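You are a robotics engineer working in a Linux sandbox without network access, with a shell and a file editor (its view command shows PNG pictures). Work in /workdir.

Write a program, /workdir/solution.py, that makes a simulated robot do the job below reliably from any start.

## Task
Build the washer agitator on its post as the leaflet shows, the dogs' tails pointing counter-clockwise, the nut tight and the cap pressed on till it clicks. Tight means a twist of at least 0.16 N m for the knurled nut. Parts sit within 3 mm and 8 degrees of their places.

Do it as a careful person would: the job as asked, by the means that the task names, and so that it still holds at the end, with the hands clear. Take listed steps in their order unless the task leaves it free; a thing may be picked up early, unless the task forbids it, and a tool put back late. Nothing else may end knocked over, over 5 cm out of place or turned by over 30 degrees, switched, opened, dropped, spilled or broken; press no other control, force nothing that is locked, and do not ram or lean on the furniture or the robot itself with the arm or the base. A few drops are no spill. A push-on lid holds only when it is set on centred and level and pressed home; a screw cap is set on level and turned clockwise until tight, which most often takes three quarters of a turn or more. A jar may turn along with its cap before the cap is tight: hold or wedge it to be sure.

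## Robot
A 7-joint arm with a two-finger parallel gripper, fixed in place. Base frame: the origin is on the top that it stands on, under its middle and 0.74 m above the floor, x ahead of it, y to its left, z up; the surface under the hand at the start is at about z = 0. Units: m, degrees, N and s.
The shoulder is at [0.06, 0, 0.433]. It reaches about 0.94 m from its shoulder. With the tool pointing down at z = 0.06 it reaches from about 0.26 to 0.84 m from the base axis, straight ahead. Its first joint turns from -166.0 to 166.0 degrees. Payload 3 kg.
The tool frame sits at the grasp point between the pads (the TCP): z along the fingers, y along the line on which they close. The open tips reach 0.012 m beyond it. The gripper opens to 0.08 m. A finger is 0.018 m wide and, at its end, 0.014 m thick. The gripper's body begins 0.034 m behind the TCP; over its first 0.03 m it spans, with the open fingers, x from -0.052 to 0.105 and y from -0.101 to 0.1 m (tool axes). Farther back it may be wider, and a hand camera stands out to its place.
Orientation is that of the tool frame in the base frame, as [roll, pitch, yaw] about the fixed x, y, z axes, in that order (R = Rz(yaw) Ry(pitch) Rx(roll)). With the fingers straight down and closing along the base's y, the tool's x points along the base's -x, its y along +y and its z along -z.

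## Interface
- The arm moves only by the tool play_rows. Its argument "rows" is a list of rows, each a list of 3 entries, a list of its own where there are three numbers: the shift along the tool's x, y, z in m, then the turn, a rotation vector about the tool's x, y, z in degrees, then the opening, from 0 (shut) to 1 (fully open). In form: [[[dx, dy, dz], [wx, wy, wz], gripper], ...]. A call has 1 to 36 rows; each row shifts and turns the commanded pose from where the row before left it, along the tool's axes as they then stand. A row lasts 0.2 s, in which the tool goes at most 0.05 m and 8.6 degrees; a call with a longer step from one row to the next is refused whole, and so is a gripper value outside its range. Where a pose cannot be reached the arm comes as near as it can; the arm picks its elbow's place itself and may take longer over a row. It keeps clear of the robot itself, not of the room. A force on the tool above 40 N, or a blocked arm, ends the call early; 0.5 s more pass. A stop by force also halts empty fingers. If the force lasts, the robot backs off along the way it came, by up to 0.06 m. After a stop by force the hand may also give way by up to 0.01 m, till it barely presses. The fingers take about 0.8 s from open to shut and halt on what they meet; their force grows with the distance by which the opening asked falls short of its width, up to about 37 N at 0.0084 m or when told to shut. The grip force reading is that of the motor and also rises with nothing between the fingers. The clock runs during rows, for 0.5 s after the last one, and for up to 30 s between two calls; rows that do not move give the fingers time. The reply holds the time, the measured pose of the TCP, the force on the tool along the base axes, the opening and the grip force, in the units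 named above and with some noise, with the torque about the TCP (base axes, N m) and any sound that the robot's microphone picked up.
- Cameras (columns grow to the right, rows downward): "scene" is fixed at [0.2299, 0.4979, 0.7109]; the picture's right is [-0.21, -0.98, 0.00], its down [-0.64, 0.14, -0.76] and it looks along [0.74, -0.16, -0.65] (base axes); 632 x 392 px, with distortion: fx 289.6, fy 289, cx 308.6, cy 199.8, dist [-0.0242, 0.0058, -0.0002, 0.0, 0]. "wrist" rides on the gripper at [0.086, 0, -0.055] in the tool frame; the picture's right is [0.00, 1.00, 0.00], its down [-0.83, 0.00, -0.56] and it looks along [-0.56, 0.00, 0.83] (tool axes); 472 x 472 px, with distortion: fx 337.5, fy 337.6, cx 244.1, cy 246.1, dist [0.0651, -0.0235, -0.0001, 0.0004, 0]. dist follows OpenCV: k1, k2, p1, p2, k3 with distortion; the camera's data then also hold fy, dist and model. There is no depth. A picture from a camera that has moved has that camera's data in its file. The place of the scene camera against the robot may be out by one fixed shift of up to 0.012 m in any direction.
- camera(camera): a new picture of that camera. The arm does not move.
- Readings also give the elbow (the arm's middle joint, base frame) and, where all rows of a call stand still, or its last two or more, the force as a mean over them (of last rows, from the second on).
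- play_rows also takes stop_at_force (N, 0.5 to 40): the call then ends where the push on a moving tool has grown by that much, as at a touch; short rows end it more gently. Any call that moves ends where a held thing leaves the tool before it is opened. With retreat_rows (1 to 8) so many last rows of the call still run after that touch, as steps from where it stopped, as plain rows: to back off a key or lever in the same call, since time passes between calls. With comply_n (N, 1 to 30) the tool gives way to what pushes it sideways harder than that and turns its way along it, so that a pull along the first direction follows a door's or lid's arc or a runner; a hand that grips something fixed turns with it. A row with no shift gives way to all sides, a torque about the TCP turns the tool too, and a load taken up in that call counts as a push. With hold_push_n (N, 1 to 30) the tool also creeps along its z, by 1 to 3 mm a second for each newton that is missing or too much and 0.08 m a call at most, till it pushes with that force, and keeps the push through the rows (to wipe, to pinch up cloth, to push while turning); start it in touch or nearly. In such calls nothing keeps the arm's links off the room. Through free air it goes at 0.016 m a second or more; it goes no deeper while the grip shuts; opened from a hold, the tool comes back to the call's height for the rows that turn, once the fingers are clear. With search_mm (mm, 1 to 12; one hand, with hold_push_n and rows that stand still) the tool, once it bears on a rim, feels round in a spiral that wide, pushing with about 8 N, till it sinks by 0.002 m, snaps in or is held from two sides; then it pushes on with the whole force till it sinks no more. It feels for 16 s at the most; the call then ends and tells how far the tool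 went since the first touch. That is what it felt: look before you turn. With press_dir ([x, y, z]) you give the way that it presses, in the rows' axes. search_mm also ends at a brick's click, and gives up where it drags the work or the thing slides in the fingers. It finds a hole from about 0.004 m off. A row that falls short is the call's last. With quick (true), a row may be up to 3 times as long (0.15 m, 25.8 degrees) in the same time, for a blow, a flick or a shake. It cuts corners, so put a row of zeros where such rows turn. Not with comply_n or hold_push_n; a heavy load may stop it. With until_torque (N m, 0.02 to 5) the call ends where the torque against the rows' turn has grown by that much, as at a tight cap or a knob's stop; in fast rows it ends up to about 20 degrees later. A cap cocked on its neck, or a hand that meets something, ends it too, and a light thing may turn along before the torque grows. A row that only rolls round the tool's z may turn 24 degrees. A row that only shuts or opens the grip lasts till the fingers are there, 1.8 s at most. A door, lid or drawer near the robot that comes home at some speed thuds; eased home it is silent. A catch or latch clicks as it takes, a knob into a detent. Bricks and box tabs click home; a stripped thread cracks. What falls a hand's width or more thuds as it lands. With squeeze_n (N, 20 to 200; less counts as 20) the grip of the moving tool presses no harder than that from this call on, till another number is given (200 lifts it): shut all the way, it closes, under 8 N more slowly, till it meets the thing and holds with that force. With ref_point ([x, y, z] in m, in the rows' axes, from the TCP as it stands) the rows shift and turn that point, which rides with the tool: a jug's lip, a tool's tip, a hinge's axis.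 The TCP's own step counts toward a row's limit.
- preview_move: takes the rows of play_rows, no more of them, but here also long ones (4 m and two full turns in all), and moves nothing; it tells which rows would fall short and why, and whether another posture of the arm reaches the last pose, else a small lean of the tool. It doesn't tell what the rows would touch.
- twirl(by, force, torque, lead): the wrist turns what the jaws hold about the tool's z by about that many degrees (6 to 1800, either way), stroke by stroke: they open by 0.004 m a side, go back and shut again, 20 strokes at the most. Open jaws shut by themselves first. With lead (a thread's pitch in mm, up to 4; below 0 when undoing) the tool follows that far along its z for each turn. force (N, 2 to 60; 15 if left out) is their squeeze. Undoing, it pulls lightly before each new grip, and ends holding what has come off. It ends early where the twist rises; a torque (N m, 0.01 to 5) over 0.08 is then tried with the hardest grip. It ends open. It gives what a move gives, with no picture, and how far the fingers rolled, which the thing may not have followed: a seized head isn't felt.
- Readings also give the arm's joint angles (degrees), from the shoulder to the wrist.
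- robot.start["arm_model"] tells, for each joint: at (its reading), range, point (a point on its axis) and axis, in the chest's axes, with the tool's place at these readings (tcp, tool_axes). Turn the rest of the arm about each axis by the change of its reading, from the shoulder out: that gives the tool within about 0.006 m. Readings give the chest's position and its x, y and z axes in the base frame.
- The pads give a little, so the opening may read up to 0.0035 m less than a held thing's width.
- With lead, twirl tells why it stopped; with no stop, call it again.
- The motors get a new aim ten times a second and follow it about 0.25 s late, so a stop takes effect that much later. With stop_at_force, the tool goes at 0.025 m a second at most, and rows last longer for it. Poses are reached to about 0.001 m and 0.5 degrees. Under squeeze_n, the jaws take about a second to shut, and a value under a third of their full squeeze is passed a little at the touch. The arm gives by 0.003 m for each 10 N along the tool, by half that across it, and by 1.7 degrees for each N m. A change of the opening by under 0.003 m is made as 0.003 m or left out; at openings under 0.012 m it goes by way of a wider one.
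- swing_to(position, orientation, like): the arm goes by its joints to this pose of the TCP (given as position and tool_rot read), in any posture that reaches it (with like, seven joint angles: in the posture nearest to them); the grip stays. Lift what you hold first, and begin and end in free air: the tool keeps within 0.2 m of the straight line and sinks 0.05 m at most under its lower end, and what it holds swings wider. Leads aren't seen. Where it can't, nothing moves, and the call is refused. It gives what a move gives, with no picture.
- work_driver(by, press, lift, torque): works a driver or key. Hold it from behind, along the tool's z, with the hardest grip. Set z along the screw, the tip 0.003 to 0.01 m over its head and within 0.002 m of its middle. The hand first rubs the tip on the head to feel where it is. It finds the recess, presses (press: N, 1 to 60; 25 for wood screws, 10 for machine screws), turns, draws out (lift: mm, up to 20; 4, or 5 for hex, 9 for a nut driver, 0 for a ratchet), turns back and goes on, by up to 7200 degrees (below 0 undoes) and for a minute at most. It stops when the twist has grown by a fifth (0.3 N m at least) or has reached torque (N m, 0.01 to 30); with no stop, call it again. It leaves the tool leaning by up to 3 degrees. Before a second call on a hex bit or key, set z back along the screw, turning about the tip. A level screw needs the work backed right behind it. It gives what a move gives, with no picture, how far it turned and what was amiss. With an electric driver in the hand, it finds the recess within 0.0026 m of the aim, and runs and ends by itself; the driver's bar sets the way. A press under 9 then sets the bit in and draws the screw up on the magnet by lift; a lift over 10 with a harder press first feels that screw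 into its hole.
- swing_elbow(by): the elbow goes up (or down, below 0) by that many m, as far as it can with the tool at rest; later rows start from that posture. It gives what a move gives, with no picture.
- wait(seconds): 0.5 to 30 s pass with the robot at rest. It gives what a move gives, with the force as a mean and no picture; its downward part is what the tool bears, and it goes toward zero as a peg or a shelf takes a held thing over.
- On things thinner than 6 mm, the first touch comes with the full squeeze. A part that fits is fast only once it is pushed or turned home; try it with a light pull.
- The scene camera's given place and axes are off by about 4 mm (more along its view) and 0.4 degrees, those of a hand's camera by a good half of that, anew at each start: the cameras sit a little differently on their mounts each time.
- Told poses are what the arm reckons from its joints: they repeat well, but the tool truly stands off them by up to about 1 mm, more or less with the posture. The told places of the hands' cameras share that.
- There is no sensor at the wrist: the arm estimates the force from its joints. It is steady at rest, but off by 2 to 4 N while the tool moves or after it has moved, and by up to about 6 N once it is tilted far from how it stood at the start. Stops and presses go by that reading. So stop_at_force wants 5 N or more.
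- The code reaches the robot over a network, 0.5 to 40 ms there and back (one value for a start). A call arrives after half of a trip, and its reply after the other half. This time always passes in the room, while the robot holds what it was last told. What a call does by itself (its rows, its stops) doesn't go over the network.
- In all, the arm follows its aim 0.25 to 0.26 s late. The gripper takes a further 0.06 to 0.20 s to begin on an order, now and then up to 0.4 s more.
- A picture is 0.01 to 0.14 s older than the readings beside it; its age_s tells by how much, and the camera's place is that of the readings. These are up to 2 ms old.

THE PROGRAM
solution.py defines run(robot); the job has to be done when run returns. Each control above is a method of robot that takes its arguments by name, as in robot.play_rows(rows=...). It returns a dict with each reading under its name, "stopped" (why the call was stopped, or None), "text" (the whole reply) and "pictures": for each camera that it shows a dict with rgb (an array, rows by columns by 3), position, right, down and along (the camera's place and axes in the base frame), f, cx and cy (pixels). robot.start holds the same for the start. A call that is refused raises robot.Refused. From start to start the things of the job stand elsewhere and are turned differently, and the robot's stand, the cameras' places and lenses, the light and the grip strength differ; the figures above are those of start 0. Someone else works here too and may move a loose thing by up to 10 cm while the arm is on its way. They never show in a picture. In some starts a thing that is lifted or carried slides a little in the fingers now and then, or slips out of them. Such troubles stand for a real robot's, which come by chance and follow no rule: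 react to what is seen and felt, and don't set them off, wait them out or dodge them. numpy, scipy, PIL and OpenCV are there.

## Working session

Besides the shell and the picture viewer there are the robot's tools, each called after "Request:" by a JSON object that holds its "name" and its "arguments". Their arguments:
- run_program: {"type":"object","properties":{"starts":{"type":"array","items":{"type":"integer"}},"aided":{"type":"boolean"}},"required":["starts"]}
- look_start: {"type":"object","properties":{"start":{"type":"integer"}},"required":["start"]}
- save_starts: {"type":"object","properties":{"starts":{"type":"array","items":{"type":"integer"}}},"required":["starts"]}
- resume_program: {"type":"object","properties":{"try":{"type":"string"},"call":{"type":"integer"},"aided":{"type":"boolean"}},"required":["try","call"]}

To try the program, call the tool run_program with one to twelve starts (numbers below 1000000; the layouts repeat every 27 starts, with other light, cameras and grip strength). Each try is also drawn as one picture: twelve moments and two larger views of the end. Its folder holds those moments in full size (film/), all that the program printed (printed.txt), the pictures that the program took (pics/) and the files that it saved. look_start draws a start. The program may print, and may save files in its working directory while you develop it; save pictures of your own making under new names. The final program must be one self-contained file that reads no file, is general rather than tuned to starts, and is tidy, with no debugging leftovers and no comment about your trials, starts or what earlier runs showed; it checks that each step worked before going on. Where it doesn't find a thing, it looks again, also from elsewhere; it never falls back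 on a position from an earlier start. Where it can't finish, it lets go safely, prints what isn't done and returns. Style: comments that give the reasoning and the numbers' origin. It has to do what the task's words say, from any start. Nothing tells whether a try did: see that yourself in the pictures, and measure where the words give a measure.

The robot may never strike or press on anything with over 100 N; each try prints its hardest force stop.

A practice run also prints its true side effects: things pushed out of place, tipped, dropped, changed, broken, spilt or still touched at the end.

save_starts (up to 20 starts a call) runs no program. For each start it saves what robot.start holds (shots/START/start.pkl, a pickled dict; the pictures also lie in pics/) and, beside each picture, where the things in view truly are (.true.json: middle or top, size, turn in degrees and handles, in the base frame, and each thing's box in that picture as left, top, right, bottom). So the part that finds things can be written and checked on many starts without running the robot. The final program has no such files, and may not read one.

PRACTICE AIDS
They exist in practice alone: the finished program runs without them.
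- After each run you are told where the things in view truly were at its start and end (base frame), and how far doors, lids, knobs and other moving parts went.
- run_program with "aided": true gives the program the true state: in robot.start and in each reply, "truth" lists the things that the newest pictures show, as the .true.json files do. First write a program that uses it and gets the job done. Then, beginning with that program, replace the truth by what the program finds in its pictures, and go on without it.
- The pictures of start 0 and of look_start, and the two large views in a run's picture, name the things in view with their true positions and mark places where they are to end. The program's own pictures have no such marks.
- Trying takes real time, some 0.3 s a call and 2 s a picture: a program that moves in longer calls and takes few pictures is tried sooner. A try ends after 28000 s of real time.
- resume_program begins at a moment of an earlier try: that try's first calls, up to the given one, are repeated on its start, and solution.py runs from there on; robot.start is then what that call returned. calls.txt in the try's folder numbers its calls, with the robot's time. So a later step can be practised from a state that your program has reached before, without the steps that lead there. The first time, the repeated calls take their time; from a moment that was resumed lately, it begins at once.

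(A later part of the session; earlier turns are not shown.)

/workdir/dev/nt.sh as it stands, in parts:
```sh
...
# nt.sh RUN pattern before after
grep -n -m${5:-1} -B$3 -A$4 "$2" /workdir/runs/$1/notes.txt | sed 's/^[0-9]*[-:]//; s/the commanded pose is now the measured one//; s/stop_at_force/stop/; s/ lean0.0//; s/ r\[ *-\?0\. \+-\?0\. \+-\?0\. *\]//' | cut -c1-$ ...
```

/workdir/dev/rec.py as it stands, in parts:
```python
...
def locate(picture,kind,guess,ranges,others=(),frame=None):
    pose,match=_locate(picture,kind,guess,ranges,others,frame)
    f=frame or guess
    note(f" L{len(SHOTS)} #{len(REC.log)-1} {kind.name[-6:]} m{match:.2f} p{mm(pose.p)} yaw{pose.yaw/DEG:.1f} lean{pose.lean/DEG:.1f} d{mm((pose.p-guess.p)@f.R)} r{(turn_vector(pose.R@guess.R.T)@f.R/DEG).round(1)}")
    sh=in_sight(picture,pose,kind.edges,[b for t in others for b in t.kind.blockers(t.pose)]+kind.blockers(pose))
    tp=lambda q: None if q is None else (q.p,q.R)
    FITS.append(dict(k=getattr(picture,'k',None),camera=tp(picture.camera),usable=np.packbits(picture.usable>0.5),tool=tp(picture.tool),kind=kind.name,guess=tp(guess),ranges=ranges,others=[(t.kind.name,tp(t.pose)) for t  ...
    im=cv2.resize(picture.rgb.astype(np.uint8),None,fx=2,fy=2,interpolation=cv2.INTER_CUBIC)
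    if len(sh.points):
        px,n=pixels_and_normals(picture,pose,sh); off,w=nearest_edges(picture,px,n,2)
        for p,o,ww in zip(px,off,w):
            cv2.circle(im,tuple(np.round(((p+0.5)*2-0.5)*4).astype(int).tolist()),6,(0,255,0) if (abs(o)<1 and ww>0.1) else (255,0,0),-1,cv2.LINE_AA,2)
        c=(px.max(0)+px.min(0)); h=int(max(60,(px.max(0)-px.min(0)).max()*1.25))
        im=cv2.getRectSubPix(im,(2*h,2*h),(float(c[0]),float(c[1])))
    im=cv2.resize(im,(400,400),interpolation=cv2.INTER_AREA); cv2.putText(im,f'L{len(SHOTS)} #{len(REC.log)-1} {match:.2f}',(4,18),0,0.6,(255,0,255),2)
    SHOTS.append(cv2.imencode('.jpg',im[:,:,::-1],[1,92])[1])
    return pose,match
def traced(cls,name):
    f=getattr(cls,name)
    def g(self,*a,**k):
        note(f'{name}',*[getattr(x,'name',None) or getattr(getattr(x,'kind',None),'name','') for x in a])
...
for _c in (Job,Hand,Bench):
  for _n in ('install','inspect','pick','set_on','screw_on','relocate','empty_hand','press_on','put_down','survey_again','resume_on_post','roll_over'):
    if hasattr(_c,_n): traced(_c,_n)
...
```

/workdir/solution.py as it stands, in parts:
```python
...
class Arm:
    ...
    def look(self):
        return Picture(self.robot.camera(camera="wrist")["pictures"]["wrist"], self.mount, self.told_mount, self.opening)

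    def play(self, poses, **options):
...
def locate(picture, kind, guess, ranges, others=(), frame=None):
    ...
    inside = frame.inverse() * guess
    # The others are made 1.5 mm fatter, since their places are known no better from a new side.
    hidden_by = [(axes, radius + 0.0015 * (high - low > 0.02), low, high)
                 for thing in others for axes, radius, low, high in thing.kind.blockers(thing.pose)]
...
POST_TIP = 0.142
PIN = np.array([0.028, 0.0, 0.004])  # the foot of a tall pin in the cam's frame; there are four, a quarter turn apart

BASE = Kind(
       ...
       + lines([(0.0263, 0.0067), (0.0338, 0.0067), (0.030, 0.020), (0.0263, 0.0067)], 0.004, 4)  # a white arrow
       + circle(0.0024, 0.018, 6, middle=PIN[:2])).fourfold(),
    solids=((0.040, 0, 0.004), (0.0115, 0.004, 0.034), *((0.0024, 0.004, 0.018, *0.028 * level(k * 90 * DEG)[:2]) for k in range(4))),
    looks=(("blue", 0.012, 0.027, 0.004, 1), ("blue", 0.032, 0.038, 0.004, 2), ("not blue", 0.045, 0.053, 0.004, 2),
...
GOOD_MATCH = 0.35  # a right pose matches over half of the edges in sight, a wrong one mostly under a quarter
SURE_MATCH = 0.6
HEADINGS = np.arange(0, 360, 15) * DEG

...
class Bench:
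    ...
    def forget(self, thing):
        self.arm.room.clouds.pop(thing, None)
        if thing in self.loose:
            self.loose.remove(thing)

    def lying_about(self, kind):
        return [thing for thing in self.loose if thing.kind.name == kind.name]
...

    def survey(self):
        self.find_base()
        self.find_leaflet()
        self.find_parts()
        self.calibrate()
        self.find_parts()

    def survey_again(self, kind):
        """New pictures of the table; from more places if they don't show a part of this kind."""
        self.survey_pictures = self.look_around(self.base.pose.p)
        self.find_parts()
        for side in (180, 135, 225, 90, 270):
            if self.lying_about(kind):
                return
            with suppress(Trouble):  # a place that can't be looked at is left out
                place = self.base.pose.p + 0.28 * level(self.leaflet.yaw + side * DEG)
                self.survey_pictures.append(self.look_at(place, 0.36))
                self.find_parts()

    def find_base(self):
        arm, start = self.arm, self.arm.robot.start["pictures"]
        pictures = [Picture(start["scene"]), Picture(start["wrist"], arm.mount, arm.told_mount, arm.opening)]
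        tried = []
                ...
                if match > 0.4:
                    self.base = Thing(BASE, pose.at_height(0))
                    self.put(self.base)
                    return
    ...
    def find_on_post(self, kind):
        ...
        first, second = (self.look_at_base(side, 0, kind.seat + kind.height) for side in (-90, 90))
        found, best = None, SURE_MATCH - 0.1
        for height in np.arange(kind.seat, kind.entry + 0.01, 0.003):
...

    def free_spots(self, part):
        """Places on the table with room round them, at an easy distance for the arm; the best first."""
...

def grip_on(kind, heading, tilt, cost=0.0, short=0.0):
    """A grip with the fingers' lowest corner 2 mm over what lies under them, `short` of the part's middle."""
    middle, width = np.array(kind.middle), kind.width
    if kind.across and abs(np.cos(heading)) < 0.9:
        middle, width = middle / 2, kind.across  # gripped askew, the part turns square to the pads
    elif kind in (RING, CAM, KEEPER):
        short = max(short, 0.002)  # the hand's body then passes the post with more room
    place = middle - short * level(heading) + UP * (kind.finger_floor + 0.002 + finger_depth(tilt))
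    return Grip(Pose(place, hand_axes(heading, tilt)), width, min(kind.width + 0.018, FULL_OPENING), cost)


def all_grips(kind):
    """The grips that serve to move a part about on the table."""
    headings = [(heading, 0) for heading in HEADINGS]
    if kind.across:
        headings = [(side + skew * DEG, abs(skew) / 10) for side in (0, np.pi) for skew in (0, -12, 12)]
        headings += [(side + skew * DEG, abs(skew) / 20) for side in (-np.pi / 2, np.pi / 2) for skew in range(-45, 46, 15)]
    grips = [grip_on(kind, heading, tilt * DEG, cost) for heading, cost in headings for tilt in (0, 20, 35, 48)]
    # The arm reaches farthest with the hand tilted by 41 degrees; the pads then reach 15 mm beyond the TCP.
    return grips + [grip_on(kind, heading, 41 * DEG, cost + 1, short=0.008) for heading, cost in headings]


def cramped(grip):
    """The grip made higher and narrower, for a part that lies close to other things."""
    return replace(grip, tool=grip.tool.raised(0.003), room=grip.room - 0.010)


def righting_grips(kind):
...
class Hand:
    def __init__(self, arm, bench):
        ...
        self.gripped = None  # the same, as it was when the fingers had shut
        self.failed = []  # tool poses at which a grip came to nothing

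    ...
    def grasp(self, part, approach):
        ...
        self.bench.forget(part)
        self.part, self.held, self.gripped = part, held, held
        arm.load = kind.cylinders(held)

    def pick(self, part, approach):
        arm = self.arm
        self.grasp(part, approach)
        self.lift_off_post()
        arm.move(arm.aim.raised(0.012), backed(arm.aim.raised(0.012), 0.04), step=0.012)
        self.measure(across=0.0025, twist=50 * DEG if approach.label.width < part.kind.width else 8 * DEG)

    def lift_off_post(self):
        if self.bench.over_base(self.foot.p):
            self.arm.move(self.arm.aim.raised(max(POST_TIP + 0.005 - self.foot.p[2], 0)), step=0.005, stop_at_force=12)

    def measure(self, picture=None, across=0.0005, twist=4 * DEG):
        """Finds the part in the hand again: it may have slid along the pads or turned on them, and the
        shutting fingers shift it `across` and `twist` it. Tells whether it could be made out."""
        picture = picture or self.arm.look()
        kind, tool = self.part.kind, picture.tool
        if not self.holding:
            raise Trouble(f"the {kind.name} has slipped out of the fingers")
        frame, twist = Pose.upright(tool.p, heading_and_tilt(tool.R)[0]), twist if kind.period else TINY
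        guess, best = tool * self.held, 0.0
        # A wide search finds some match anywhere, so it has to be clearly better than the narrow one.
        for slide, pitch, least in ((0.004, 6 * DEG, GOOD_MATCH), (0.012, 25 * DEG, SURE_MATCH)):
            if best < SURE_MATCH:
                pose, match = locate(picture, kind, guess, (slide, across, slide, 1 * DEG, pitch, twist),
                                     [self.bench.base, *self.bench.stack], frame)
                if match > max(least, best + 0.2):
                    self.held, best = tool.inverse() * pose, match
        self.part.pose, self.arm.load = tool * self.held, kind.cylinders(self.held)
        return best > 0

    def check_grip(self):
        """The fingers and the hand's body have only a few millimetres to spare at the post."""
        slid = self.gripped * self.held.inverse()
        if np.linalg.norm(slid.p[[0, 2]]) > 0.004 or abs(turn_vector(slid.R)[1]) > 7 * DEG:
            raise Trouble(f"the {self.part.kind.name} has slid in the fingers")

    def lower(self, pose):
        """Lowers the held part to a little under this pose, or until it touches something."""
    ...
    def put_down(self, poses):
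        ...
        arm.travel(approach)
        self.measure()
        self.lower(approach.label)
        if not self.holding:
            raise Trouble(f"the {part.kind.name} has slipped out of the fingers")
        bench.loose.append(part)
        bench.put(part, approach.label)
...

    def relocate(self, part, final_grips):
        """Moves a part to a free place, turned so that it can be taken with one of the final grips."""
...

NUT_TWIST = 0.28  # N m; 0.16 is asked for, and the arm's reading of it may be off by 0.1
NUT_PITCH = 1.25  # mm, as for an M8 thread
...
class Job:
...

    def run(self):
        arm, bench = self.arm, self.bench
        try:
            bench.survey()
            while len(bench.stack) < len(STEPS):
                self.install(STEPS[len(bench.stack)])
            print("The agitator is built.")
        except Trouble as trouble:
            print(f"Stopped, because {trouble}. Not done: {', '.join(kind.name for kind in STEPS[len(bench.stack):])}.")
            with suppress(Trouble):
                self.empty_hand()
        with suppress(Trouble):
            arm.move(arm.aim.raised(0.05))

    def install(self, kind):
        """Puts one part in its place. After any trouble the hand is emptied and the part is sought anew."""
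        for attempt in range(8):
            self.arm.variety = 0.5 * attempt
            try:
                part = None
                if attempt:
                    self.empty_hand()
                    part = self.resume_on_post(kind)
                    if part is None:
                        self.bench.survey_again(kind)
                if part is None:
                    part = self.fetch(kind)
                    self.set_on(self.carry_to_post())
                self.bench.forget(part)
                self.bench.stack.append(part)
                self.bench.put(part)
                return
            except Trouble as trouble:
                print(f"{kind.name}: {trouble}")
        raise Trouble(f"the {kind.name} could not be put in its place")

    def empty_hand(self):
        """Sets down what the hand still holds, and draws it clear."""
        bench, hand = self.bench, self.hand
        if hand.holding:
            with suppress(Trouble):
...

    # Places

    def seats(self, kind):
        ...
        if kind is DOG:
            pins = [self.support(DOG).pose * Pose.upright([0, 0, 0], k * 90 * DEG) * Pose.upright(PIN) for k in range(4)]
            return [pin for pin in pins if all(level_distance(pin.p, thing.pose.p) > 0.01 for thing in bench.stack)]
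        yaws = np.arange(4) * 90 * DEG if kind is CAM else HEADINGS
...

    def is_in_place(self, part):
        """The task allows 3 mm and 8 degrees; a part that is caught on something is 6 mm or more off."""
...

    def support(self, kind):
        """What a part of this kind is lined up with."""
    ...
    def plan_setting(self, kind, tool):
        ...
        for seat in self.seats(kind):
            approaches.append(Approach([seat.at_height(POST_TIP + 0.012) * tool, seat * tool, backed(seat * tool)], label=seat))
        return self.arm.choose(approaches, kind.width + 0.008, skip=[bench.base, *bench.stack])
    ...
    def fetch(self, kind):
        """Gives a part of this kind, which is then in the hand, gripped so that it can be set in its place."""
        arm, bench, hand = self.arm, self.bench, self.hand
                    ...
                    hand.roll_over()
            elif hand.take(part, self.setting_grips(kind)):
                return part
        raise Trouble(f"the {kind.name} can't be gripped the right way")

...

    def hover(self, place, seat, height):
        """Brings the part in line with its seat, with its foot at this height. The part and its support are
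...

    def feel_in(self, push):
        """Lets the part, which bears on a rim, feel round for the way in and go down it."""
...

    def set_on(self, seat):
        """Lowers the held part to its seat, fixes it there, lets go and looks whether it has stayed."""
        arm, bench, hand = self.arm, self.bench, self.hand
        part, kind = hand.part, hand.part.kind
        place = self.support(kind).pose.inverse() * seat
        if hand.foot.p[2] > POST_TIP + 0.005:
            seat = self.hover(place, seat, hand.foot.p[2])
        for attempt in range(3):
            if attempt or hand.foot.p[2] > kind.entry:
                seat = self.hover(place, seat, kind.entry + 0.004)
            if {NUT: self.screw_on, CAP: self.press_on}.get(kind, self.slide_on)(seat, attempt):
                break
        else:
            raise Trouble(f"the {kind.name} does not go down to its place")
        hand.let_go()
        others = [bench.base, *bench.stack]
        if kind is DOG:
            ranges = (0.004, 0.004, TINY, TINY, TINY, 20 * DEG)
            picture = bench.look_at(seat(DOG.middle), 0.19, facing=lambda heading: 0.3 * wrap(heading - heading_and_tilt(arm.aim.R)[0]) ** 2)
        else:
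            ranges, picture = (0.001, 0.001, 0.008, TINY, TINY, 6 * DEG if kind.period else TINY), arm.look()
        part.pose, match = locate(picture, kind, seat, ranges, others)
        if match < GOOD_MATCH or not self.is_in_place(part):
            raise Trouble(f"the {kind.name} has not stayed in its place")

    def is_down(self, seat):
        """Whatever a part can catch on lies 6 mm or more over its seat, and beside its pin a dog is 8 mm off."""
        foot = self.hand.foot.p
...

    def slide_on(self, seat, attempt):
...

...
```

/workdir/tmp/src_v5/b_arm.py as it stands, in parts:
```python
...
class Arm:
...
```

```bash
cd /workdir/dev && python3 - <<'E'
s=open('rec.py').read()
s=s.replace("""    f=frame or guess
    note(""","""    f=frame or guess
    if QUIET:
        QUIET[0].append((match,picture,kind,guess,ranges,others,frame,pose)); return pose,match
    return record(match,picture,kind,guess,ranges,others,frame,pose,sys._getframe(1).f_code.co_name)
QUIET=[]
_bm=Bench.measure
def _m(self,thing,picture,postures):
    QUIET.append([])
    try: r=_bm(self,thing,picture,postures)
    finally: got=QUIET.pop()
    if got:
        best=max(got,key=lambda g:g[0]); record(*best,'bench_measure')
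        if len(postures)>1: LOG[-1]+=' postures '+' '.join(f'{max(g[0] for g in got if g[2] is k):.2f}' for k in postures)
    return r
Bench.measure=_m
def record(match,picture,kind,guess,ranges,others,frame,pose,who):
    f=frame or guess
    note(""").replace("who=sys._getframe(1).f_code.co_name))","who=who))")
open('rec.py','w').write(s)
E
cat > nr.sh <<'E'
#!/bin/bash
# nr.sh RUN first_call last_call [width]: notes between two call numbers
awk -v a=$2 -v b=$3 '{if(match($0,/#[0-9]+/)) k=substr($0,RSTART+1,RLENGTH-1)+0} k>=a&&k<=b' /workdir/runs/$1/notes.txt | sed 's/the commanded pose is now the measured one//; s/stop_at_force/stop/; s/ lean0.0//; s/ r\[ *-\?0\. \+-\?0\. \+-\?0\. *\]//' | cut -c1-${4:-160} | head -70
E
chmod +x nr.sh
cat > t16.py <<'E'
from mod import *
import collections,sys
S=collections.defaultdict(list)
for pat in sys.argv[1:]:
  for d in sorted(glob.glob(f'/workdir/runs/{pat}*')):
    L=pickle.load(open(d+'/log.pkl','rb')); F=pickle.load(open(d+'/fits.pkl','rb'))
    for f in F:
        who=f['who']
        if who=='measure':
            if f['ranges'][3]<0.01: continue
            if f['ranges'][4]>0.2: continue
            z=f['pose'][0][2]; who='hand1' if f['ranges'][1]>0.001 else 'hand_hi' if z>0.147 else 'hand_low'
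        if who in('<genexpr>',): continue
        S[who,f['kind']].append([f['match'],*((f['pose'][0]-f['guess'][0])*1000)])
for k,v in sorted(S.items()): v=np.array(v); print(k[0],k[1][-6:],len(v),'m',np.sort(v[:,0])[:4].round(2),np.median(v[:,0]).round(2),'std',v[:,1:].std(0).round(1),'max',np.abs(v[:,1:]).max(0).round(1))
E
python3 t16.py 025 026; python3 -c "
import pickle
L=pickle.load(open('/workdir/runs/026_start1/log.pkl','rb'))
print(L[124][2].keys()); print(L[123][2]['position'],L[124][2].get('position'))"
```

```text
check_place g ring 21 m [0.08 0.1  0.53 0.62] 0.81 std [0.4 0.5 0. ] max [0.9 1.8 0. ]
check_place cap 18 m [0.42 0.58 0.61 0.69] 0.87 std [0.4 0.5 0. ] max [1.1 1.7 0. ]
check_place keeper 17 m [0.04 0.65 0.73 0.86] 0.91 std [0.3 0.3 0. ] max [0.6 0.7 0. ]
check_place ed nut 14 m [0.8  0.8  0.83 0.83] 0.9 std [0.3 0.4 0. ] max [0.5 0.8 0. ]
check_place et cam 19 m [0.68 0.71 0.8  0.8 ] 0.84 std [0.3 0.3 0. ] max [0.9 1.2 0. ]
check_place et dog 104 m [0.   0.31 0.45 0.47] 0.98 std [0.5 0.5 0. ] max [2.3 2.1 0. ]
check_place  auger 16 m [0.23 0.31 0.57 0.59] 0.74 std [0.7 0.7 0. ] max [2.9 2.9 0. ]
find_on_post g ring 28 m [0.04 0.04 0.05 0.05] 0.1 std [1.5 2.5 0.1] max [4.1 7.2 0.5]
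find_on_post cap 12 m [0.05 0.06 0.11 0.11] 0.14 std [3.2 2.5 0.1] max [6.5 5.8 0.2]
find_on_post keeper 18 m [0.15 0.16 0.17 0.18] 0.23 std [1.6 1.9 0.2] max [4.6 5.  0.6]
hand1 g ring 9 m [0.69 0.76 0.8  0.83] 0.86 std [0.5 0.6 0.5] max [1.  1.3 1.1]
hand1 cap 9 m [0.24 0.83 0.86 0.88] 0.91 std [1.  0.5 0.5] max [2.3 1.  1.1]
hand1 keeper 8 m [0.82 0.83 0.87 0.9 ] 0.91 std [0.4 0.6 0.6] max [0.7 0.8 2.1]
hand1 ed nut 7 m [0.67 0.8  0.84 0.86] 0.86 std [0.5 0.6 0.4] max [1.4 0.9 0.9]
hand1 et cam 9 m [0.75 0.77 0.84 0.85] 0.85 std [0.4 0.3 0.5] max [0.9 0.8 1.3]
hand1 et dog 50 m [0.29 0.37 0.37 0.41] 0.88 std [0.9 0.7 0.6] max [2.9 1.6 2.1]
hand1  auger 7 m [0.58 0.59 0.61 0.62] 0.62 std [0.4 0.6 0.4] max [1.1 1.  1.1]
hand_hi g ring 9 m [0.51 0.57 0.6  0.61] 0.61 std [0.2 0.1 0.4] max [0.6 0.3 1.5]
hand_hi cap 8 m [0.36 0.8  0.89 0.91] 0.92 std [0.9 0.1 0.4] max [2.1 0.3 0.9]
hand_hi keeper 8 m [0.7  0.72 0.76 0.77] 0.77 std [0.1 0.1 1.1] max [0.3 0.2 3.4]
hand_hi ed nut 7 m [0.75 0.77 0.78 0.82] 0.82 std [0.2 0.2 0.2] max [0.6 0.4 0.4]
hand_hi et cam 9 m [0.62 0.67 0.67 0.68] 0.69 std [0.  0.1 0.4] max [0.3 0.2 1.5]
hand_hi et dog 12 m [0.63 0.66 0.66 0.69] 0.79 std [0.3 0.6 0.4] max [0.6 1.8 1.4]
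hand_hi  auger 7 m [0.51 0.51 0.6  0.64] 0.64 std [0.5 0.3 0.9] max [1.2 0.7 2.4]
hand_low g ring 18 m [0.63 0.65 0.67 0.69] 0.77 std [0.1 0.1 0.3] max [0.1 0.1 0.6]
hand_low cap 16 m [0.43 0.81 0.84 0.84] 0.93 std [0.2 0.1 0.3] max [0.7 0.3 1. ]
hand_low keeper 16 m [0.54 0.6  0.63 0.65] 0.87 std [0.1 0.1 0.2] max [0.3 0.2 0.6]
hand_low ed nut 14 m [0.73 0.77 0.77 0.8 ] 0.81 std [0.1 0.1 0.1] max [0.4 0.4 0.2]
hand_low et cam 18 m [0.72 0.72 0.75 0.75] 0.8 std [0.1 0.  0.2] max [0.1 0.1 0.5]
hand_low et dog 121 m [0.   0.   0.   0.19] 0.84 std [0.6 0.5 0.7] max [3.5 3.7 4.4]
hand_low  auger 14 m [0.59 0.6  0.63 0.67] 0.7 std [0.2 0.1 0.5] max [0.5 0.2 0.9]
hover base 95 m [0.   0.09 0.24 0.29] 0.9 std [0.2 0.4 0.2] max [0.6 1.4 0.9]
hover et cam 78 m [0.33 0.53 0.68 0.69] 0.79 std [0.9 0.6 0.4] max [3.5 2.2 1. ]
set_on g ring 9 m [0.75 0.79 0.83 0.84] 0.85 std [0.6 0.3 0.6] max [1.1 0.6 2.2]
set_on cap 7 m [0.96 0.98 1.   1.  ] 1.0 std [0.4 0.5 0.6] max [0.7 0.9 2. ]
set_on keeper 8 m [0.57 0.65 0.81 0.83] 0.88 std [0.5 0.2 0.4] max [1.2 0.7 1. ]
set_on ed nut 7 m [0.81 0.82 0.84 0.87] 0.87 std [0.3 0.5 0.3] max [0.8 1.  1.1]
set_on et cam 9 m [0.73 0.74 0.79 0.8 ] 0.81 std [0.3 0.4 0.5] max [0.4 0.8 1.8]
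set_on et dog 36 m [0.56 0.76 0.79 0.88] 0.96 std [0.8 1.  0.6] max [3.5 3.9 1.2]
set_on  auger 7 m [0.59 0.7  0.74 0.79] 0.79 std [0.4 0.5 0.4] max [0.9 0.8 1.1]
dict_keys(['stopped', 'text', 'taken', 'truth', 'pictures'])
[0.5318, 0.0605, 0.0797] None
```

```bash
cd /workdir/dev && cat > edit1.py <<'E'
from ed import *
sub(B,'''        return Picture(self.robot.camera(camera="wrist")["pictures"]["wrist"], self.mount, self.told_mount, self.opening)
''','''        picture = Picture(self.robot.camera(camera="wrist")["pictures"]["wrist"], self.mount, self.told_mount, self.opening)
        self.pose = picture.tool  # the arm may have settled since its last reading
        return picture
''')
sub(D,'''    # The others are made 1.5 mm fatter, since their places are known no better from a new side.
    hidden_by = [(axes, radius + 0.0015 * (high - low > 0.02), low, high)''','''    # The others, except wide discs, are made 1.5 mm fatter, since their places are known no better from a new side.
    hidden_by = [(axes, radius + 0.0015 * (high - low > 0.02 or radius < 0.01), low, high)''')
sub(P,'''PIN = np.array([0.028, 0.0, 0.004])  # the foot of a tall pin in the cam's frame; there are four, a quarter turn apart
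''','''# The feet of the cam's four tall pins, in its frame.
PINS = [Pose.upright([0, 0, 0.004], k * 90 * DEG) * Pose.upright([0.028, 0, 0]) for k in range(4)]
''')
sub(P,'middle=PIN[:2])','middle=PINS[0].p[:2])')
sub(P,'*((0.0024, 0.004, 0.018, *0.028 * level(k * 90 * DEG)[:2]) for k in range(4))','*((0.0024, 0.004, 0.018, *pin.p[:2]) for pin in PINS)')

cut(F,'    def survey(self):','    def find_base(self):','''    def survey(self):
        self.find_base()
        self.find_leaflet()
        self.find_parts()
        self.calibrate()
        self.search_table()

    def survey_again(self, thorough):
        self.survey_pictures = self.look_around(self.base.pose.p)
        self.search_table(thorough)

    def search_table(self, thorough=False):
        """Finds the loose parts. Takes pictures from more places if asked to, or as long as one is missing."""
        self.find_parts()
        for side in (180, 135, 225, 90, 270):
            if thorough or len(self.loose) + len(self.stack) < len(STEPS):
                with suppress(Trouble):  # a place that can't be looked at is left out
                    place = self.base.pose.p + 0.28 * level(self.leaflet.yaw + side * DEG)
                    self.survey_pictures.append(self.look_at(place, 0.36))
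                    self.find_parts()

''')
sub(F,'''                    self.base = Thing(BASE, pose.at_height(0))
''','''                    self.forget(self.base)
                    self.base = Thing(BASE, pose.at_height(0))
''')
sub(F,'''    def lying_about(self, kind):''','''    def add_to_stack(self, part, seat):
        self.forget(part)
        self.stack.append(part)
        self.put(part, seat)

    def lying_about(self, kind):''')
sub(F,'''        if thing in self.loose:
            self.loose.remove(thing)
''','''        for things in (self.loose, self.stack):
            if thing in things:
                things.remove(thing)
''')
sub(F,'''    def free_spots(self, part):''','''    def find_dogs(self):
        """The dogs that are on the cam's pins, seen from straight over the post. The cam's middle in the same
        picture takes out the arm's own error."""
        cam, heading = self.stack[STEPS.index(CAM)].pose, heading_and_tilt(self.arm.aim.R)[0]
        picture = self.look_at(cam.p, 0.20, (34,), lambda other: 0.3 * wrap(other - heading) ** 2)
        error = locate(picture, CAM, cam, (0.003, 0.003, TINY, TINY, TINY, 6 * DEG), [self.base])[0].p - cam.p
        found = [locate(picture, DOG, cam.shifted(error) * pin, (0.003, 0.004, TINY, TINY, TINY, 45 * DEG), [self.base]) for pin in PINS]
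        return [Thing(DOG, pose.shifted(-error)) for pose, match in found if match > SURE_MATCH]

    def free_spots(self, part):''')

cut(G,'def grip_on(','def cramped(','''def grip_on(kind, heading, tilt, cost=0.0, short=0.0):
    """A grip with the fingers' lowest corner 2 mm over what lies under them, `short` of the part's middle."""
    middle, width = np.array(kind.middle), kind.width
    if kind.across and abs(np.cos(heading)) < 0.9:
        middle, width = middle / 7, kind.across  # a dog's round head holds; its tapered tail would be squeezed out
    elif kind in (RING, CAM, KEEPER):
        short = max(short, 0.002)  # the hand's body then passes the post with more room
    elif kind is DOG and 0 < tilt < 25 * DEG:
        short = max(short, 0.003)  # a steep finger would else reach the short stop pin of the next dog
    place = middle - short * level(heading) + UP * (kind.finger_floor + 0.002 + finger_depth(tilt))
    return Grip(Pose(place, hand_axes(heading, tilt)), width, min(kind.width + 0.018, FULL_OPENING), cost)


def all_grips(kind):
    """The grips that serve to move a part about on the table."""
    headings = [(heading, 0) for heading in HEADINGS]
    if kind.across:
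        headings = [(side + skew * DEG, abs(skew) / 10) for side in (0, np.pi) for skew in (0, -12, 12)]
        headings += [(side + skew * DEG, abs(skew) / 20) for side in (-np.pi / 2, np.pi / 2) for skew in range(-45, 46, 15)]
    grips = [grip_on(kind, heading, tilt * DEG, cost) for heading, cost in headings for tilt in (0, 20, 35, 48)]
    # The arm reaches farthest with the hand tilted by 41 degrees. The pads then reach 15 mm beyond the TCP,
    # but only 6 mm at half a dog's height.
    return grips + [grip_on(kind, heading, 41 * DEG, cost + short / 0.003, short) for heading, cost in headings
                    for short in ((0, 0.004) if kind.across else (0, 0.004, 0.008))]


''')
sub(G,'''        self.failed = []  # tool''','''        self.source = None  # the pose from which it was taken
        self.failed = []  # tool''')
sub(G,'self.part, self.held, self.gripped = part, held, held','self.part, self.held, self.gripped, self.source = part, held, held, part.pose')
cut(G,'    def pick(self, part, approach):','    def check_grip(self):','''    def pick(self, part, approach):
        """The shutting fingers shift the part a little, and turn one that is gripped askew square to the pads."""
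        arm, askew = self.arm, approach.label.width < part.kind.width
        self.grasp(part, approach)
        self.lift_off_post()
        arm.move(arm.aim.raised(0.012), backed(arm.aim.raised(0.012), 0.04), step=0.012)
        if not self.measure(shift=0.0025, twist=50 * DEG if askew else 8 * DEG) and not askew:
            raise Trouble(f"the {part.kind.name} can't be made out in the hand")

    def lift_off_post(self):
        if self.bench.over_base(self.foot.p):
            self.arm.move(self.arm.aim.raised(max(POST_TIP + 0.012 - self.foot.p[2], 0)), step=0.005, stop_at_force=12)

    def measure(self, picture=None, shift=0.0004, twist=4 * DEG):
        """Finds the part in the hand again, and tells whether it could be made out. It may have slid down the
        pads or turned on them; `shift` and `twist` say how far it may have moved in the level plane."""
        picture = picture or self.arm.look()
        kind, tool = self.part.kind, picture.tool
        self.check_hold()
        frame, twist = Pose.upright(tool.p, heading_and_tilt(tool.R)[0]), twist if kind.period else TINY
        guess, best = tool * self.held, 0.0
        # First near its last pose; then as far as it can go without falling, which is about the pads' length.
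        # A wide search finds some match anywhere, so it has to be clearly better than the narrow one.
        for sunk, ranges, least in ((0.0, (shift, shift, 0.004, 1 * DEG, 6 * DEG, twist), FAIR_MATCH),
                                    (0.009, (0.005, shift, 0.015, 1 * DEG, 25 * DEG, twist), SURE_MATCH)):
            if best < SURE_MATCH:
                pose, match = locate(picture, kind, guess.raised(-sunk), ranges, [self.bench.base, *self.bench.stack], frame.raised(-sunk))
                if match > max(least, best + 0.2):
                    self.held, best = tool.inverse() * pose, match
        self.part.pose, self.arm.load = tool * self.held, kind.cylinders(self.held)
        return best > 0

    def check_hold(self):
        if not self.holding:
            raise Trouble(f"the {self.part.kind.name} has slipped out of the fingers")

''')
sub(G,'''        self.measure()
        self.lower(approach.label)
        if not self.holding:
            raise Trouble(f"the {part.kind.name} has slipped out of the fingers")
''','''        self.check_hold()
        self.lower(approach.label)
        self.check_hold()
''')
sub(G,'''    def relocate(self, part, final_grips):''','''    def put_aside(self):
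        """Gets rid of the held part, which may sit badly in the fingers: back where it came from if that is
        near, or on a free place, or else straight down. The hand stands as it did when it took the part."""
        self.held = self.gripped
        near = level_distance(self.foot.p, self.source.p) < 0.06 and not self.bench.over_base(self.source.p)
        free = [Pose.upright(spot, yaw) for spot in self.bench.free_spots(self.part) for yaw in HEADINGS[::2]]
        for poses in [[self.source], free] if near else [free]:
            with suppress(Trouble):
                return self.put_down(poses)
        if self.holding:
            self.lower(self.foot.at_height(0))

    def relocate(self, part, final_grips):''')
sub(F,'''SURE_MATCH = 0.6
''','''FAIR_MATCH = 0.45
SURE_MATCH = 0.6
''')
sub(F,'found, best = None, SURE_MATCH - 0.1','found, best = None, FAIR_MATCH')

cut(G,'    def run(self):','    # Places','''    def run(self):
        arm, bench = self.arm, self.bench
        try:
            self.keep_trying("Looking over the table", lambda attempt: bench.survey())
            for count, kind in enumerate(STEPS, 1):
                self.keep_trying(f"Fitting the {kind.name}", lambda attempt: self.install(kind, count, attempt))
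            print("The agitator is built.")
        except Trouble as trouble:
            print(f"Stopped: {trouble}. Not done: {', '.join(kind.name for kind in STEPS[len(bench.stack):])}.")
            with suppress(Trouble):
                self.empty_hand()
        with suppress(Trouble):
            arm.move(arm.aim.raised(0.05))

    def keep_trying(self, name, step):
        for attempt in range(TRIES):
            self.arm.variety = 0.5 * attempt
            try:
                return step(attempt)
            except Trouble as trouble:
                print(f"{name}: {trouble}.")
        raise Trouble(f"{name.lower()} failed {TRIES} times")

    def install(self, kind, count, attempt):
        """Brings the stack up to `count` parts. After a trouble the hand is emptied and the part is sought anew,
        first on the post and then on the table."""
        bench = self.bench
        if attempt:
            self.empty_hand()
            self.resume_on_post(kind)
            if len(bench.stack) < count:
                bench.survey_again(thorough=attempt % 3 == 0)
        while len(bench.stack) < count:
            self.fetch(kind)
            self.set_on(self.carry_to_post())

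    def empty_hand(self):
        """Sets down what the hand still holds, and draws it clear."""
        bench, hand = self.bench, self.hand
        if hand.holding:
            with suppress(Trouble):
                hand.lift_off_post()
            if not bench.over_base(hand.foot.p) or hand.foot.p[2] > POST_TIP:  # what is fast on the post stays there
                hand.put_aside()
        with suppress(Trouble):  # the way back may lie beyond the arm's reach
            hand.let_go()
        self.arm.set_opening(FULL_OPENING)

    def resume_on_post(self, kind):
        """Finishes the setting of a part that was left on the post, if there is one."""
        bench, hand = self.bench, self.hand
        if kind is DOG:
            parts = self.count_dogs()
        else:  # a nut's tightness doesn't show in a picture
            parts = [part for part in [bench.find_on_post(kind)] if part and (kind is NUT or not self.accept(part))]
        for part in parts[:1]:
            approach = hand.plan_pick(part, self.setting_grips(kind), skip=[bench.base, *bench.stack])
            if approach:
                hand.grasp(part, approach)
                self.set_on(self.nearest_seat(part))
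            elif kind is not DOG:  # a dog may still be taken off with another grip
                raise Trouble(f"there is no way to grip the {kind.name} on the post")

''')
sub(G,'''NUT_TWIST = 0.28''','''TRIES = 8  # for each step
NUT_TWIST = 0.28''')
sub(G,'''            pins = [self.support(DOG).pose * Pose.upright([0, 0, 0], k * 90 * DEG) * Pose.upright(PIN) for k in range(4)]
''','''            pins = [self.support(DOG).pose * pin for pin in PINS]
''')
cut(G,'    def is_in_place(self, part):','    def support(self, kind):','''    def accept(self, part):
        """Counts a part as fitted if it is in its place, and tells whether it is. The task allows 3 mm and
        8 degrees; a part that is caught on something is 6 mm or more off."""
        seat = self.nearest_seat(part)
        off = seat.inverse() * part.pose
        in_place = (np.hypot(*off.p[:2]) < 0.0022 and abs(off.p[2]) < 0.003 and off.lean < 5 * DEG
                    and (not part.kind.period or abs(off.yaw) < 5 * DEG))
        if in_place:
            self.bench.add_to_stack(part, seat)
        return in_place

    def count_dogs(self):
        """Counts the dogs anew, since a finger may have nudged an earlier one. Gives those that lie askew on their pins."""
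        dogs = self.bench.find_dogs()
        for dog in [thing for thing in self.bench.stack if thing.kind is DOG]:
            self.bench.forget(dog)
        return [dog for dog in dogs if not self.accept(dog)]

''')
sub(G,'seat.at_height(POST_TIP + 0.012) * tool, seat * tool','seat.at_height(POST_TIP + 0.020) * tool, seat * tool')
sub(G,'''        """Gives a part of this kind, which is then in the hand, gripped so that it can be set in its place."""''','''        """Takes a part of this kind, gripped so that it can be set in its place."""''')
sub(G,'''            elif hand.take(part, self.setting_grips(kind)):
                return part
''','''            elif hand.take(part, self.setting_grips(kind)):
                return
''')
cut(G,'    def hover(self, place, seat, height):','    def feel_in(','''    def hover(self, place, seen, height):
        """Brings the part in line with its seat, with its foot at this height. The part and its support are
        then measured in one picture, so that the camera's and the arm's own errors drop out. `place` is the
        seat in the support's frame, and `seen` the support's pose. Gives that pose as it is seen from here."""
        arm, bench, hand = self.arm, self.bench, self.hand
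        goal, support = hand.tool_for((seen * place).at_height(height)), self.support(hand.part.kind)
        arm.move(arm.aim.at_height(max(arm.aim.p[2], goal.p[2])), goal, step=0.005, stop_at_force=TOUCH + 2)
        picture = arm.look()
        if not hand.measure(picture) and height > POST_TIP + 0.005:  # lower down, the post may hide a dog
            raise Trouble(f"the {hand.part.kind.name} can't be made out in the hand")
        hand.check_grip()
        others = [thing for thing in (bench.base, *bench.stack, hand.part) if thing is not support]
        pose, match = locate(picture, support.kind, support.pose, (0.003, 0.003, 0.001, TINY, TINY, 6 * DEG), others)
        if match > FAIR_MATCH:
            seen = pose
        arm.move(hand.tool_for((seen * place).at_height(height)))
        return seen

''')
cut(G,'    def set_on(self, seat):','    def slide_on(','''    def set_on(self, seat):
        """Lowers the held part to its seat, fixes it there, lets go and looks whether it has stayed."""
        arm, bench, hand = self.arm, self.bench, self.hand
        part, kind, count = hand.part, hand.part.kind, len(bench.stack)
        seen = support = self.support(kind).pose
        place = support.inverse() * seat
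        if hand.foot.p[2] > POST_TIP + 0.005:
            seen = self.hover(place, seen, hand.foot.p[2])
        for attempt in range(3):
            if attempt or hand.foot.p[2] > kind.entry:
                seen = self.hover(place, seen, kind.entry + 0.004)
            if {NUT: self.screw_on, CAP: self.press_on}.get(kind, self.slide_on)(seen * place, attempt):
                break
        else:
            raise Trouble(f"the {kind.name} does not go down to its place")
        if kind.period:
            self.true_up(Pose(seen.p, support.R) * place)
        hand.let_go()
        if kind is DOG:
            self.count_dogs()
        else:
            ranges = (0.001, 0.001, 0.008, TINY, TINY, 6 * DEG if kind.period else TINY)
            part.pose, match = locate(arm.look(), kind, seen * place, ranges, [bench.base, *bench.stack])
            if match > GOOD_MATCH:
                self.accept(part)
        if len(bench.stack) <= count:
            raise Trouble(f"the {kind.name} has not stayed in its place")

    def true_up(self, seat):
        """The cam can turn by 5 degrees either way on the post, and a dog that slides onto its pin takes it
        along. This steers the held part back to the middle of that play. The arm stops up to 1 mm short of
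        its aim, so what is left is added to the aim again."""
        for _ in range(4):
            off = seat.inverse() * self.hand.foot
            beside = off.p[1] if self.hand.part.kind is DOG else 0.0
            if abs(beside) > 0.0005 or abs(off.yaw) > 1.2 * DEG:
                self.arm.play([seat * Pose.upright([0, -0.8 * beside, 0], -off.yaw) * seat.inverse() * self.arm.aim] * 3)

    def is_down(self, seat):
        """Whatever a part can catch on lies 6 mm or more over its seat, and beside its pin a dog is 9 mm off."""
        foot = self.hand.foot.p
        return foot[2] < seat.p[2] + 0.0025 and level_distance(foot, seat.p) < 0.0045

''')
sub(G,'''"""The cam's square bore has 3 degrees of play, so a retry turns the part by about that much."""''','''"""A retry turns the part by half of the play of the cam's square bore."""''')
E
python3 edit1.py && cd .. && grep -n "PIN\b\|is_in_place\|across=" src/*.py | cut -c1-140; sed -i "s/'survey_again','resume_on_post','roll_over'/'survey_again','resume_on_post','roll_over','put_aside','true_up'/" dev/rec.py; dev/build.sh dev/rec.py; python3 -m pyflakes solution.py 2>/dev/null | head
cd dev; cat > t26.py <<'E'
from mod import *
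import time
F={f['i']:f for f in fits('026_start12',['cap'])}
for i in (490,492,495):
    f=F[i]; t=time.time()
    pose,m=locate(f['picture'],CAP,f['guess'].raised(-0.009),(0.005,0.0004,0.015,DEG,25*DEG,TINY),f['others'],f['frame'].raised(-0.009))
    print(i,m,(pose.p-f['guess'].p)*1000,pose.lean/DEG,[x['centre'] for x in f['truth'] if 'cap' in x['name']],pose([0,0,0.016]),time.time()-t)
E
python3 t26.py
```

```text
src/e_parts.py:86:    "ratchet dog", period=360 * DEG, width=0.027, across=0.0128, middle=(0.001, 0.0071, 0),
src/e_parts.py:137:            solids=((0.010, 0, 0.026),), period=180 * DEG, across=0.020, finger_floor=0.003, roll=1))
1817 solution.py
490 1.0 [  0.2634  -0.1525 -17.1522] 1.2184537890794296 [[0.341, 0.181, 0.049]] [0.3401 0.1811 0.049 ] 0.229233980178833
492 0.918918918918919 [  0.2394  -0.2007 -17.2727] 1.1378882581116287 [[0.439, 0.029, 0.153]] [0.4393 0.0295 0.1529] 0.15891122817993164
495 0.948051948051948 [  0.43    -0.165  -20.8854] 2.7387700047583454 [[0.48, 0.25, 0.036]] [0.4792 0.25   0.0362] 0.18318438529968262
```

```bash
cd /workdir/dev && cat > edit2.py <<'E'
from ed import *
sub(G,'''        arm.move(backed(arm.aim), step=0.012)
''','''        arm.move(backed(arm.aim) if arm.is_clear(backed(arm.aim)) else arm.aim.raised(STAND_OFF), step=0.012)
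''')
sub(B,'''    def least_gap(self, first, last):''','''    def is_clear(self, pose):
        """Whether a pose near the present one can be reached and is clear of all things."""
        joints, ease = self.kinematics.solve([pose], [self.joints])
        return ease[0] > 0 and self.room.clearance([pose], joints, self.asked_opening)[0] > 0.002

    def least_gap(self, first, last):''')
sub(G,'''        if self.holding:
            self.lower(self.foot.at_height(0))
''','''        if self.holding:
            self.lower(self.foot.at_height(0))
        self.let_go()
''')
sub(G,'''                hand.put_aside()
        with suppress(Trouble):  # the way back may lie beyond the arm's reach
''','''                return hand.put_aside()
        with suppress(Trouble):  # the way back may lie beyond the arm's reach
''')
sub(G,'''        with suppress(Trouble):
            arm.move(arm.aim.raised(0.05))
''','''        if arm.is_clear(arm.aim.raised(0.05)):
            with suppress(Trouble):
                arm.move(arm.aim.raised(0.05))
''')
E
python3 edit2.py; cd ..; dev/build.sh dev/rec.py
```

```text
1824 solution.py
```

Request:
{"name": "run_program", "arguments": {"starts": [1,4,6,8], "aided": true}}

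```text
start 1: the program ran to its end; ended at 699 s after 380 calls; force stops 0; side effects: none; picture: runs/027_start1/film.png
truly, at the start (base frame, m): bearing ring middle [0.779, 0.159, 0.005], turned 9.0 degrees; ratchet cam middle [0.505, 0.199, 0.017], turned -9.0 degrees; ratchet dog middle [0.887, 0.116, 0.006], turned 137.0 degrees; ratchet dog middle [0.728, 0.096, 0.006], turned -177.0 degrees; ratchet dog middle [0.831, 0.047, 0.006], turned 39.0 degrees; ratchet dog middle [0.725, -0.052, 0.006], turned -120.0 degrees; dog keeper middle [0.597, -0.145, 0.008], turned 66.0 degrees; spiral auger middle [0.378, 0.007, 0.041], turned -111.0 degrees; knurled nut middle [0.696, 0.0, 0.01], turned 126.0 degrees; agitator cap middle [0.38, 0.219, 0.016], turned -161.0 degrees; leaflet middle [0.565, -0.328, 0.133], turned -178.0 degrees
truly, at the end (base frame, m): spiral auger middle [0.543, 0.036, 0.091], turned -111.0 degrees; agitator cap middle [0.541, 0.03, 0.141], turned 139.0 degrees; leaflet middle [0.565, -0.328, 0.133], turned -178.0 degrees
Fitting the knurled nut: the knurled nut is not where it was.
The agitator is built.
calls 381 real 490 cpu 48

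start 4: the program ran to its end; ended at 594 s after 326 calls; force stops 0; side effects: none; picture: runs/027_start4/film.png
truly, at the start (base frame, m): bearing ring middle [0.61, 0.167, 0.005], turned 75.0 degrees; ratchet cam middle [0.874, 0.034, 0.017], turned -94.0 degrees; ratchet dog middle [0.667, 0.185, 0.006], turned -166.0 degrees; ratchet dog middle [0.661, -0.034, 0.006], turned 19.0 degrees; ratchet dog middle [0.733, 0.241, 0.006], turned 70.0 degrees; ratchet dog middle [0.813, 0.148, 0.006], turned 62.0 degrees; dog keeper middle [0.739, 0.069, 0.008], turned 31.0 degrees; spiral auger middle [0.328, -0.021, 0.041], turned -90.0 degrees; knurled nut middle [0.375, 0.233, 0.01], turned -26.0 degrees; agitator cap middle [0.482, 0.193, 0.016], turned 79.0 degrees
truly, at the end (base frame, m): spiral auger middle [0.541, 0.036, 0.091], turned -90.0 degrees; agitator cap middle [0.541, 0.031, 0.141], turned 79.0 degrees; leaflet middle [0.554, -0.296, 0.133], turned -176.0 degrees
The agitator is built.
calls 327 real 404 cpu 43

start 6: the program ran to its end; ended at 637 s after 343 calls; force stops 0; side effects: none; picture: runs/027_start6/film.png
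truly, at the start (base frame, m): bearing ring middle [0.735, -0.353, 0.005], turned -93.0 degrees; ratchet cam middle [0.601, -0.288, 0.017], turned 42.0 degrees; ratchet dog middle [0.619, -0.601, 0.006], turned -66.0 degrees; ratchet dog middle [0.581, -0.398, 0.006], turned -160.0 degrees; ratchet dog middle [0.522, -0.233, 0.006], turned -139.0 degrees; ratchet dog middle [0.492, -0.459, 0.006], turned -82.0 degrees; dog keeper middle [0.63, -0.466, 0.008], turned 54.0 degrees; spiral auger middle [0.295, -0.238, 0.041], turned 37.0 degrees; knurled nut middle [0.437, -0.123, 0.01], turned 105.0 degrees; agitator cap middle [0.369, -0.083, 0.016], turned 15.0 degrees
truly, at the end (base frame, m): spiral auger middle [0.433, -0.329, 0.091], turned 37.0 degrees; agitator cap middle [0.438, -0.325, 0.141], turned -16.0 degrees; leaflet middle [0.287, -0.58, 0.133], turned 129.0 degrees
Fitting the spiral auger: the spiral auger has not stayed in its place.
The agitator is built.
calls 344 real 437 cpu 43

start 8: the program ran to its end; ended at 628 s after 325 calls; force stops 0; side effects: none; picture: runs/027_start8/film.png
truly, at the start (base frame, m): bearing ring middle [0.345, 0.326, 0.005], turned -139.0 degrees; ratchet cam middle [0.345, 0.77, 0.017], turned -80.0 degrees; ratchet dog middle [0.422, 0.697, 0.006], turned 174.0 degrees; ratchet dog middle [0.304, 0.588, 0.006], turned -147.0 degrees; ratchet dog middle [0.385, 0.462, 0.006], turned 59.0 degrees; ratchet dog middle [0.269, 0.621, 0.006], turned -162.0 degrees; dog keeper middle [0.489, 0.487, 0.008], turned -38.0 degrees; spiral auger middle [0.05, 0.305, 0.041], turned -47.0 degrees; knurled nut middle [0.013, 0.435, 0.01], turned 33.0 degrees; agitator cap middle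 [0.102, 0.473, 0.016], turned -83.0 degrees; leaflet middle [0.439, 0.177, 0.133], turned -132.0 degrees
truly, at the end (base frame, m): spiral auger middle [0.216, 0.409, 0.091], turned -65.0 degrees; agitator cap middle [0.219, 0.403, 0.141], turned -112.0 degrees; leaflet middle [0.439, 0.177, 0.133], turned -132.0 degrees
The agitator is built.
calls 326 real 433 cpu 39
```

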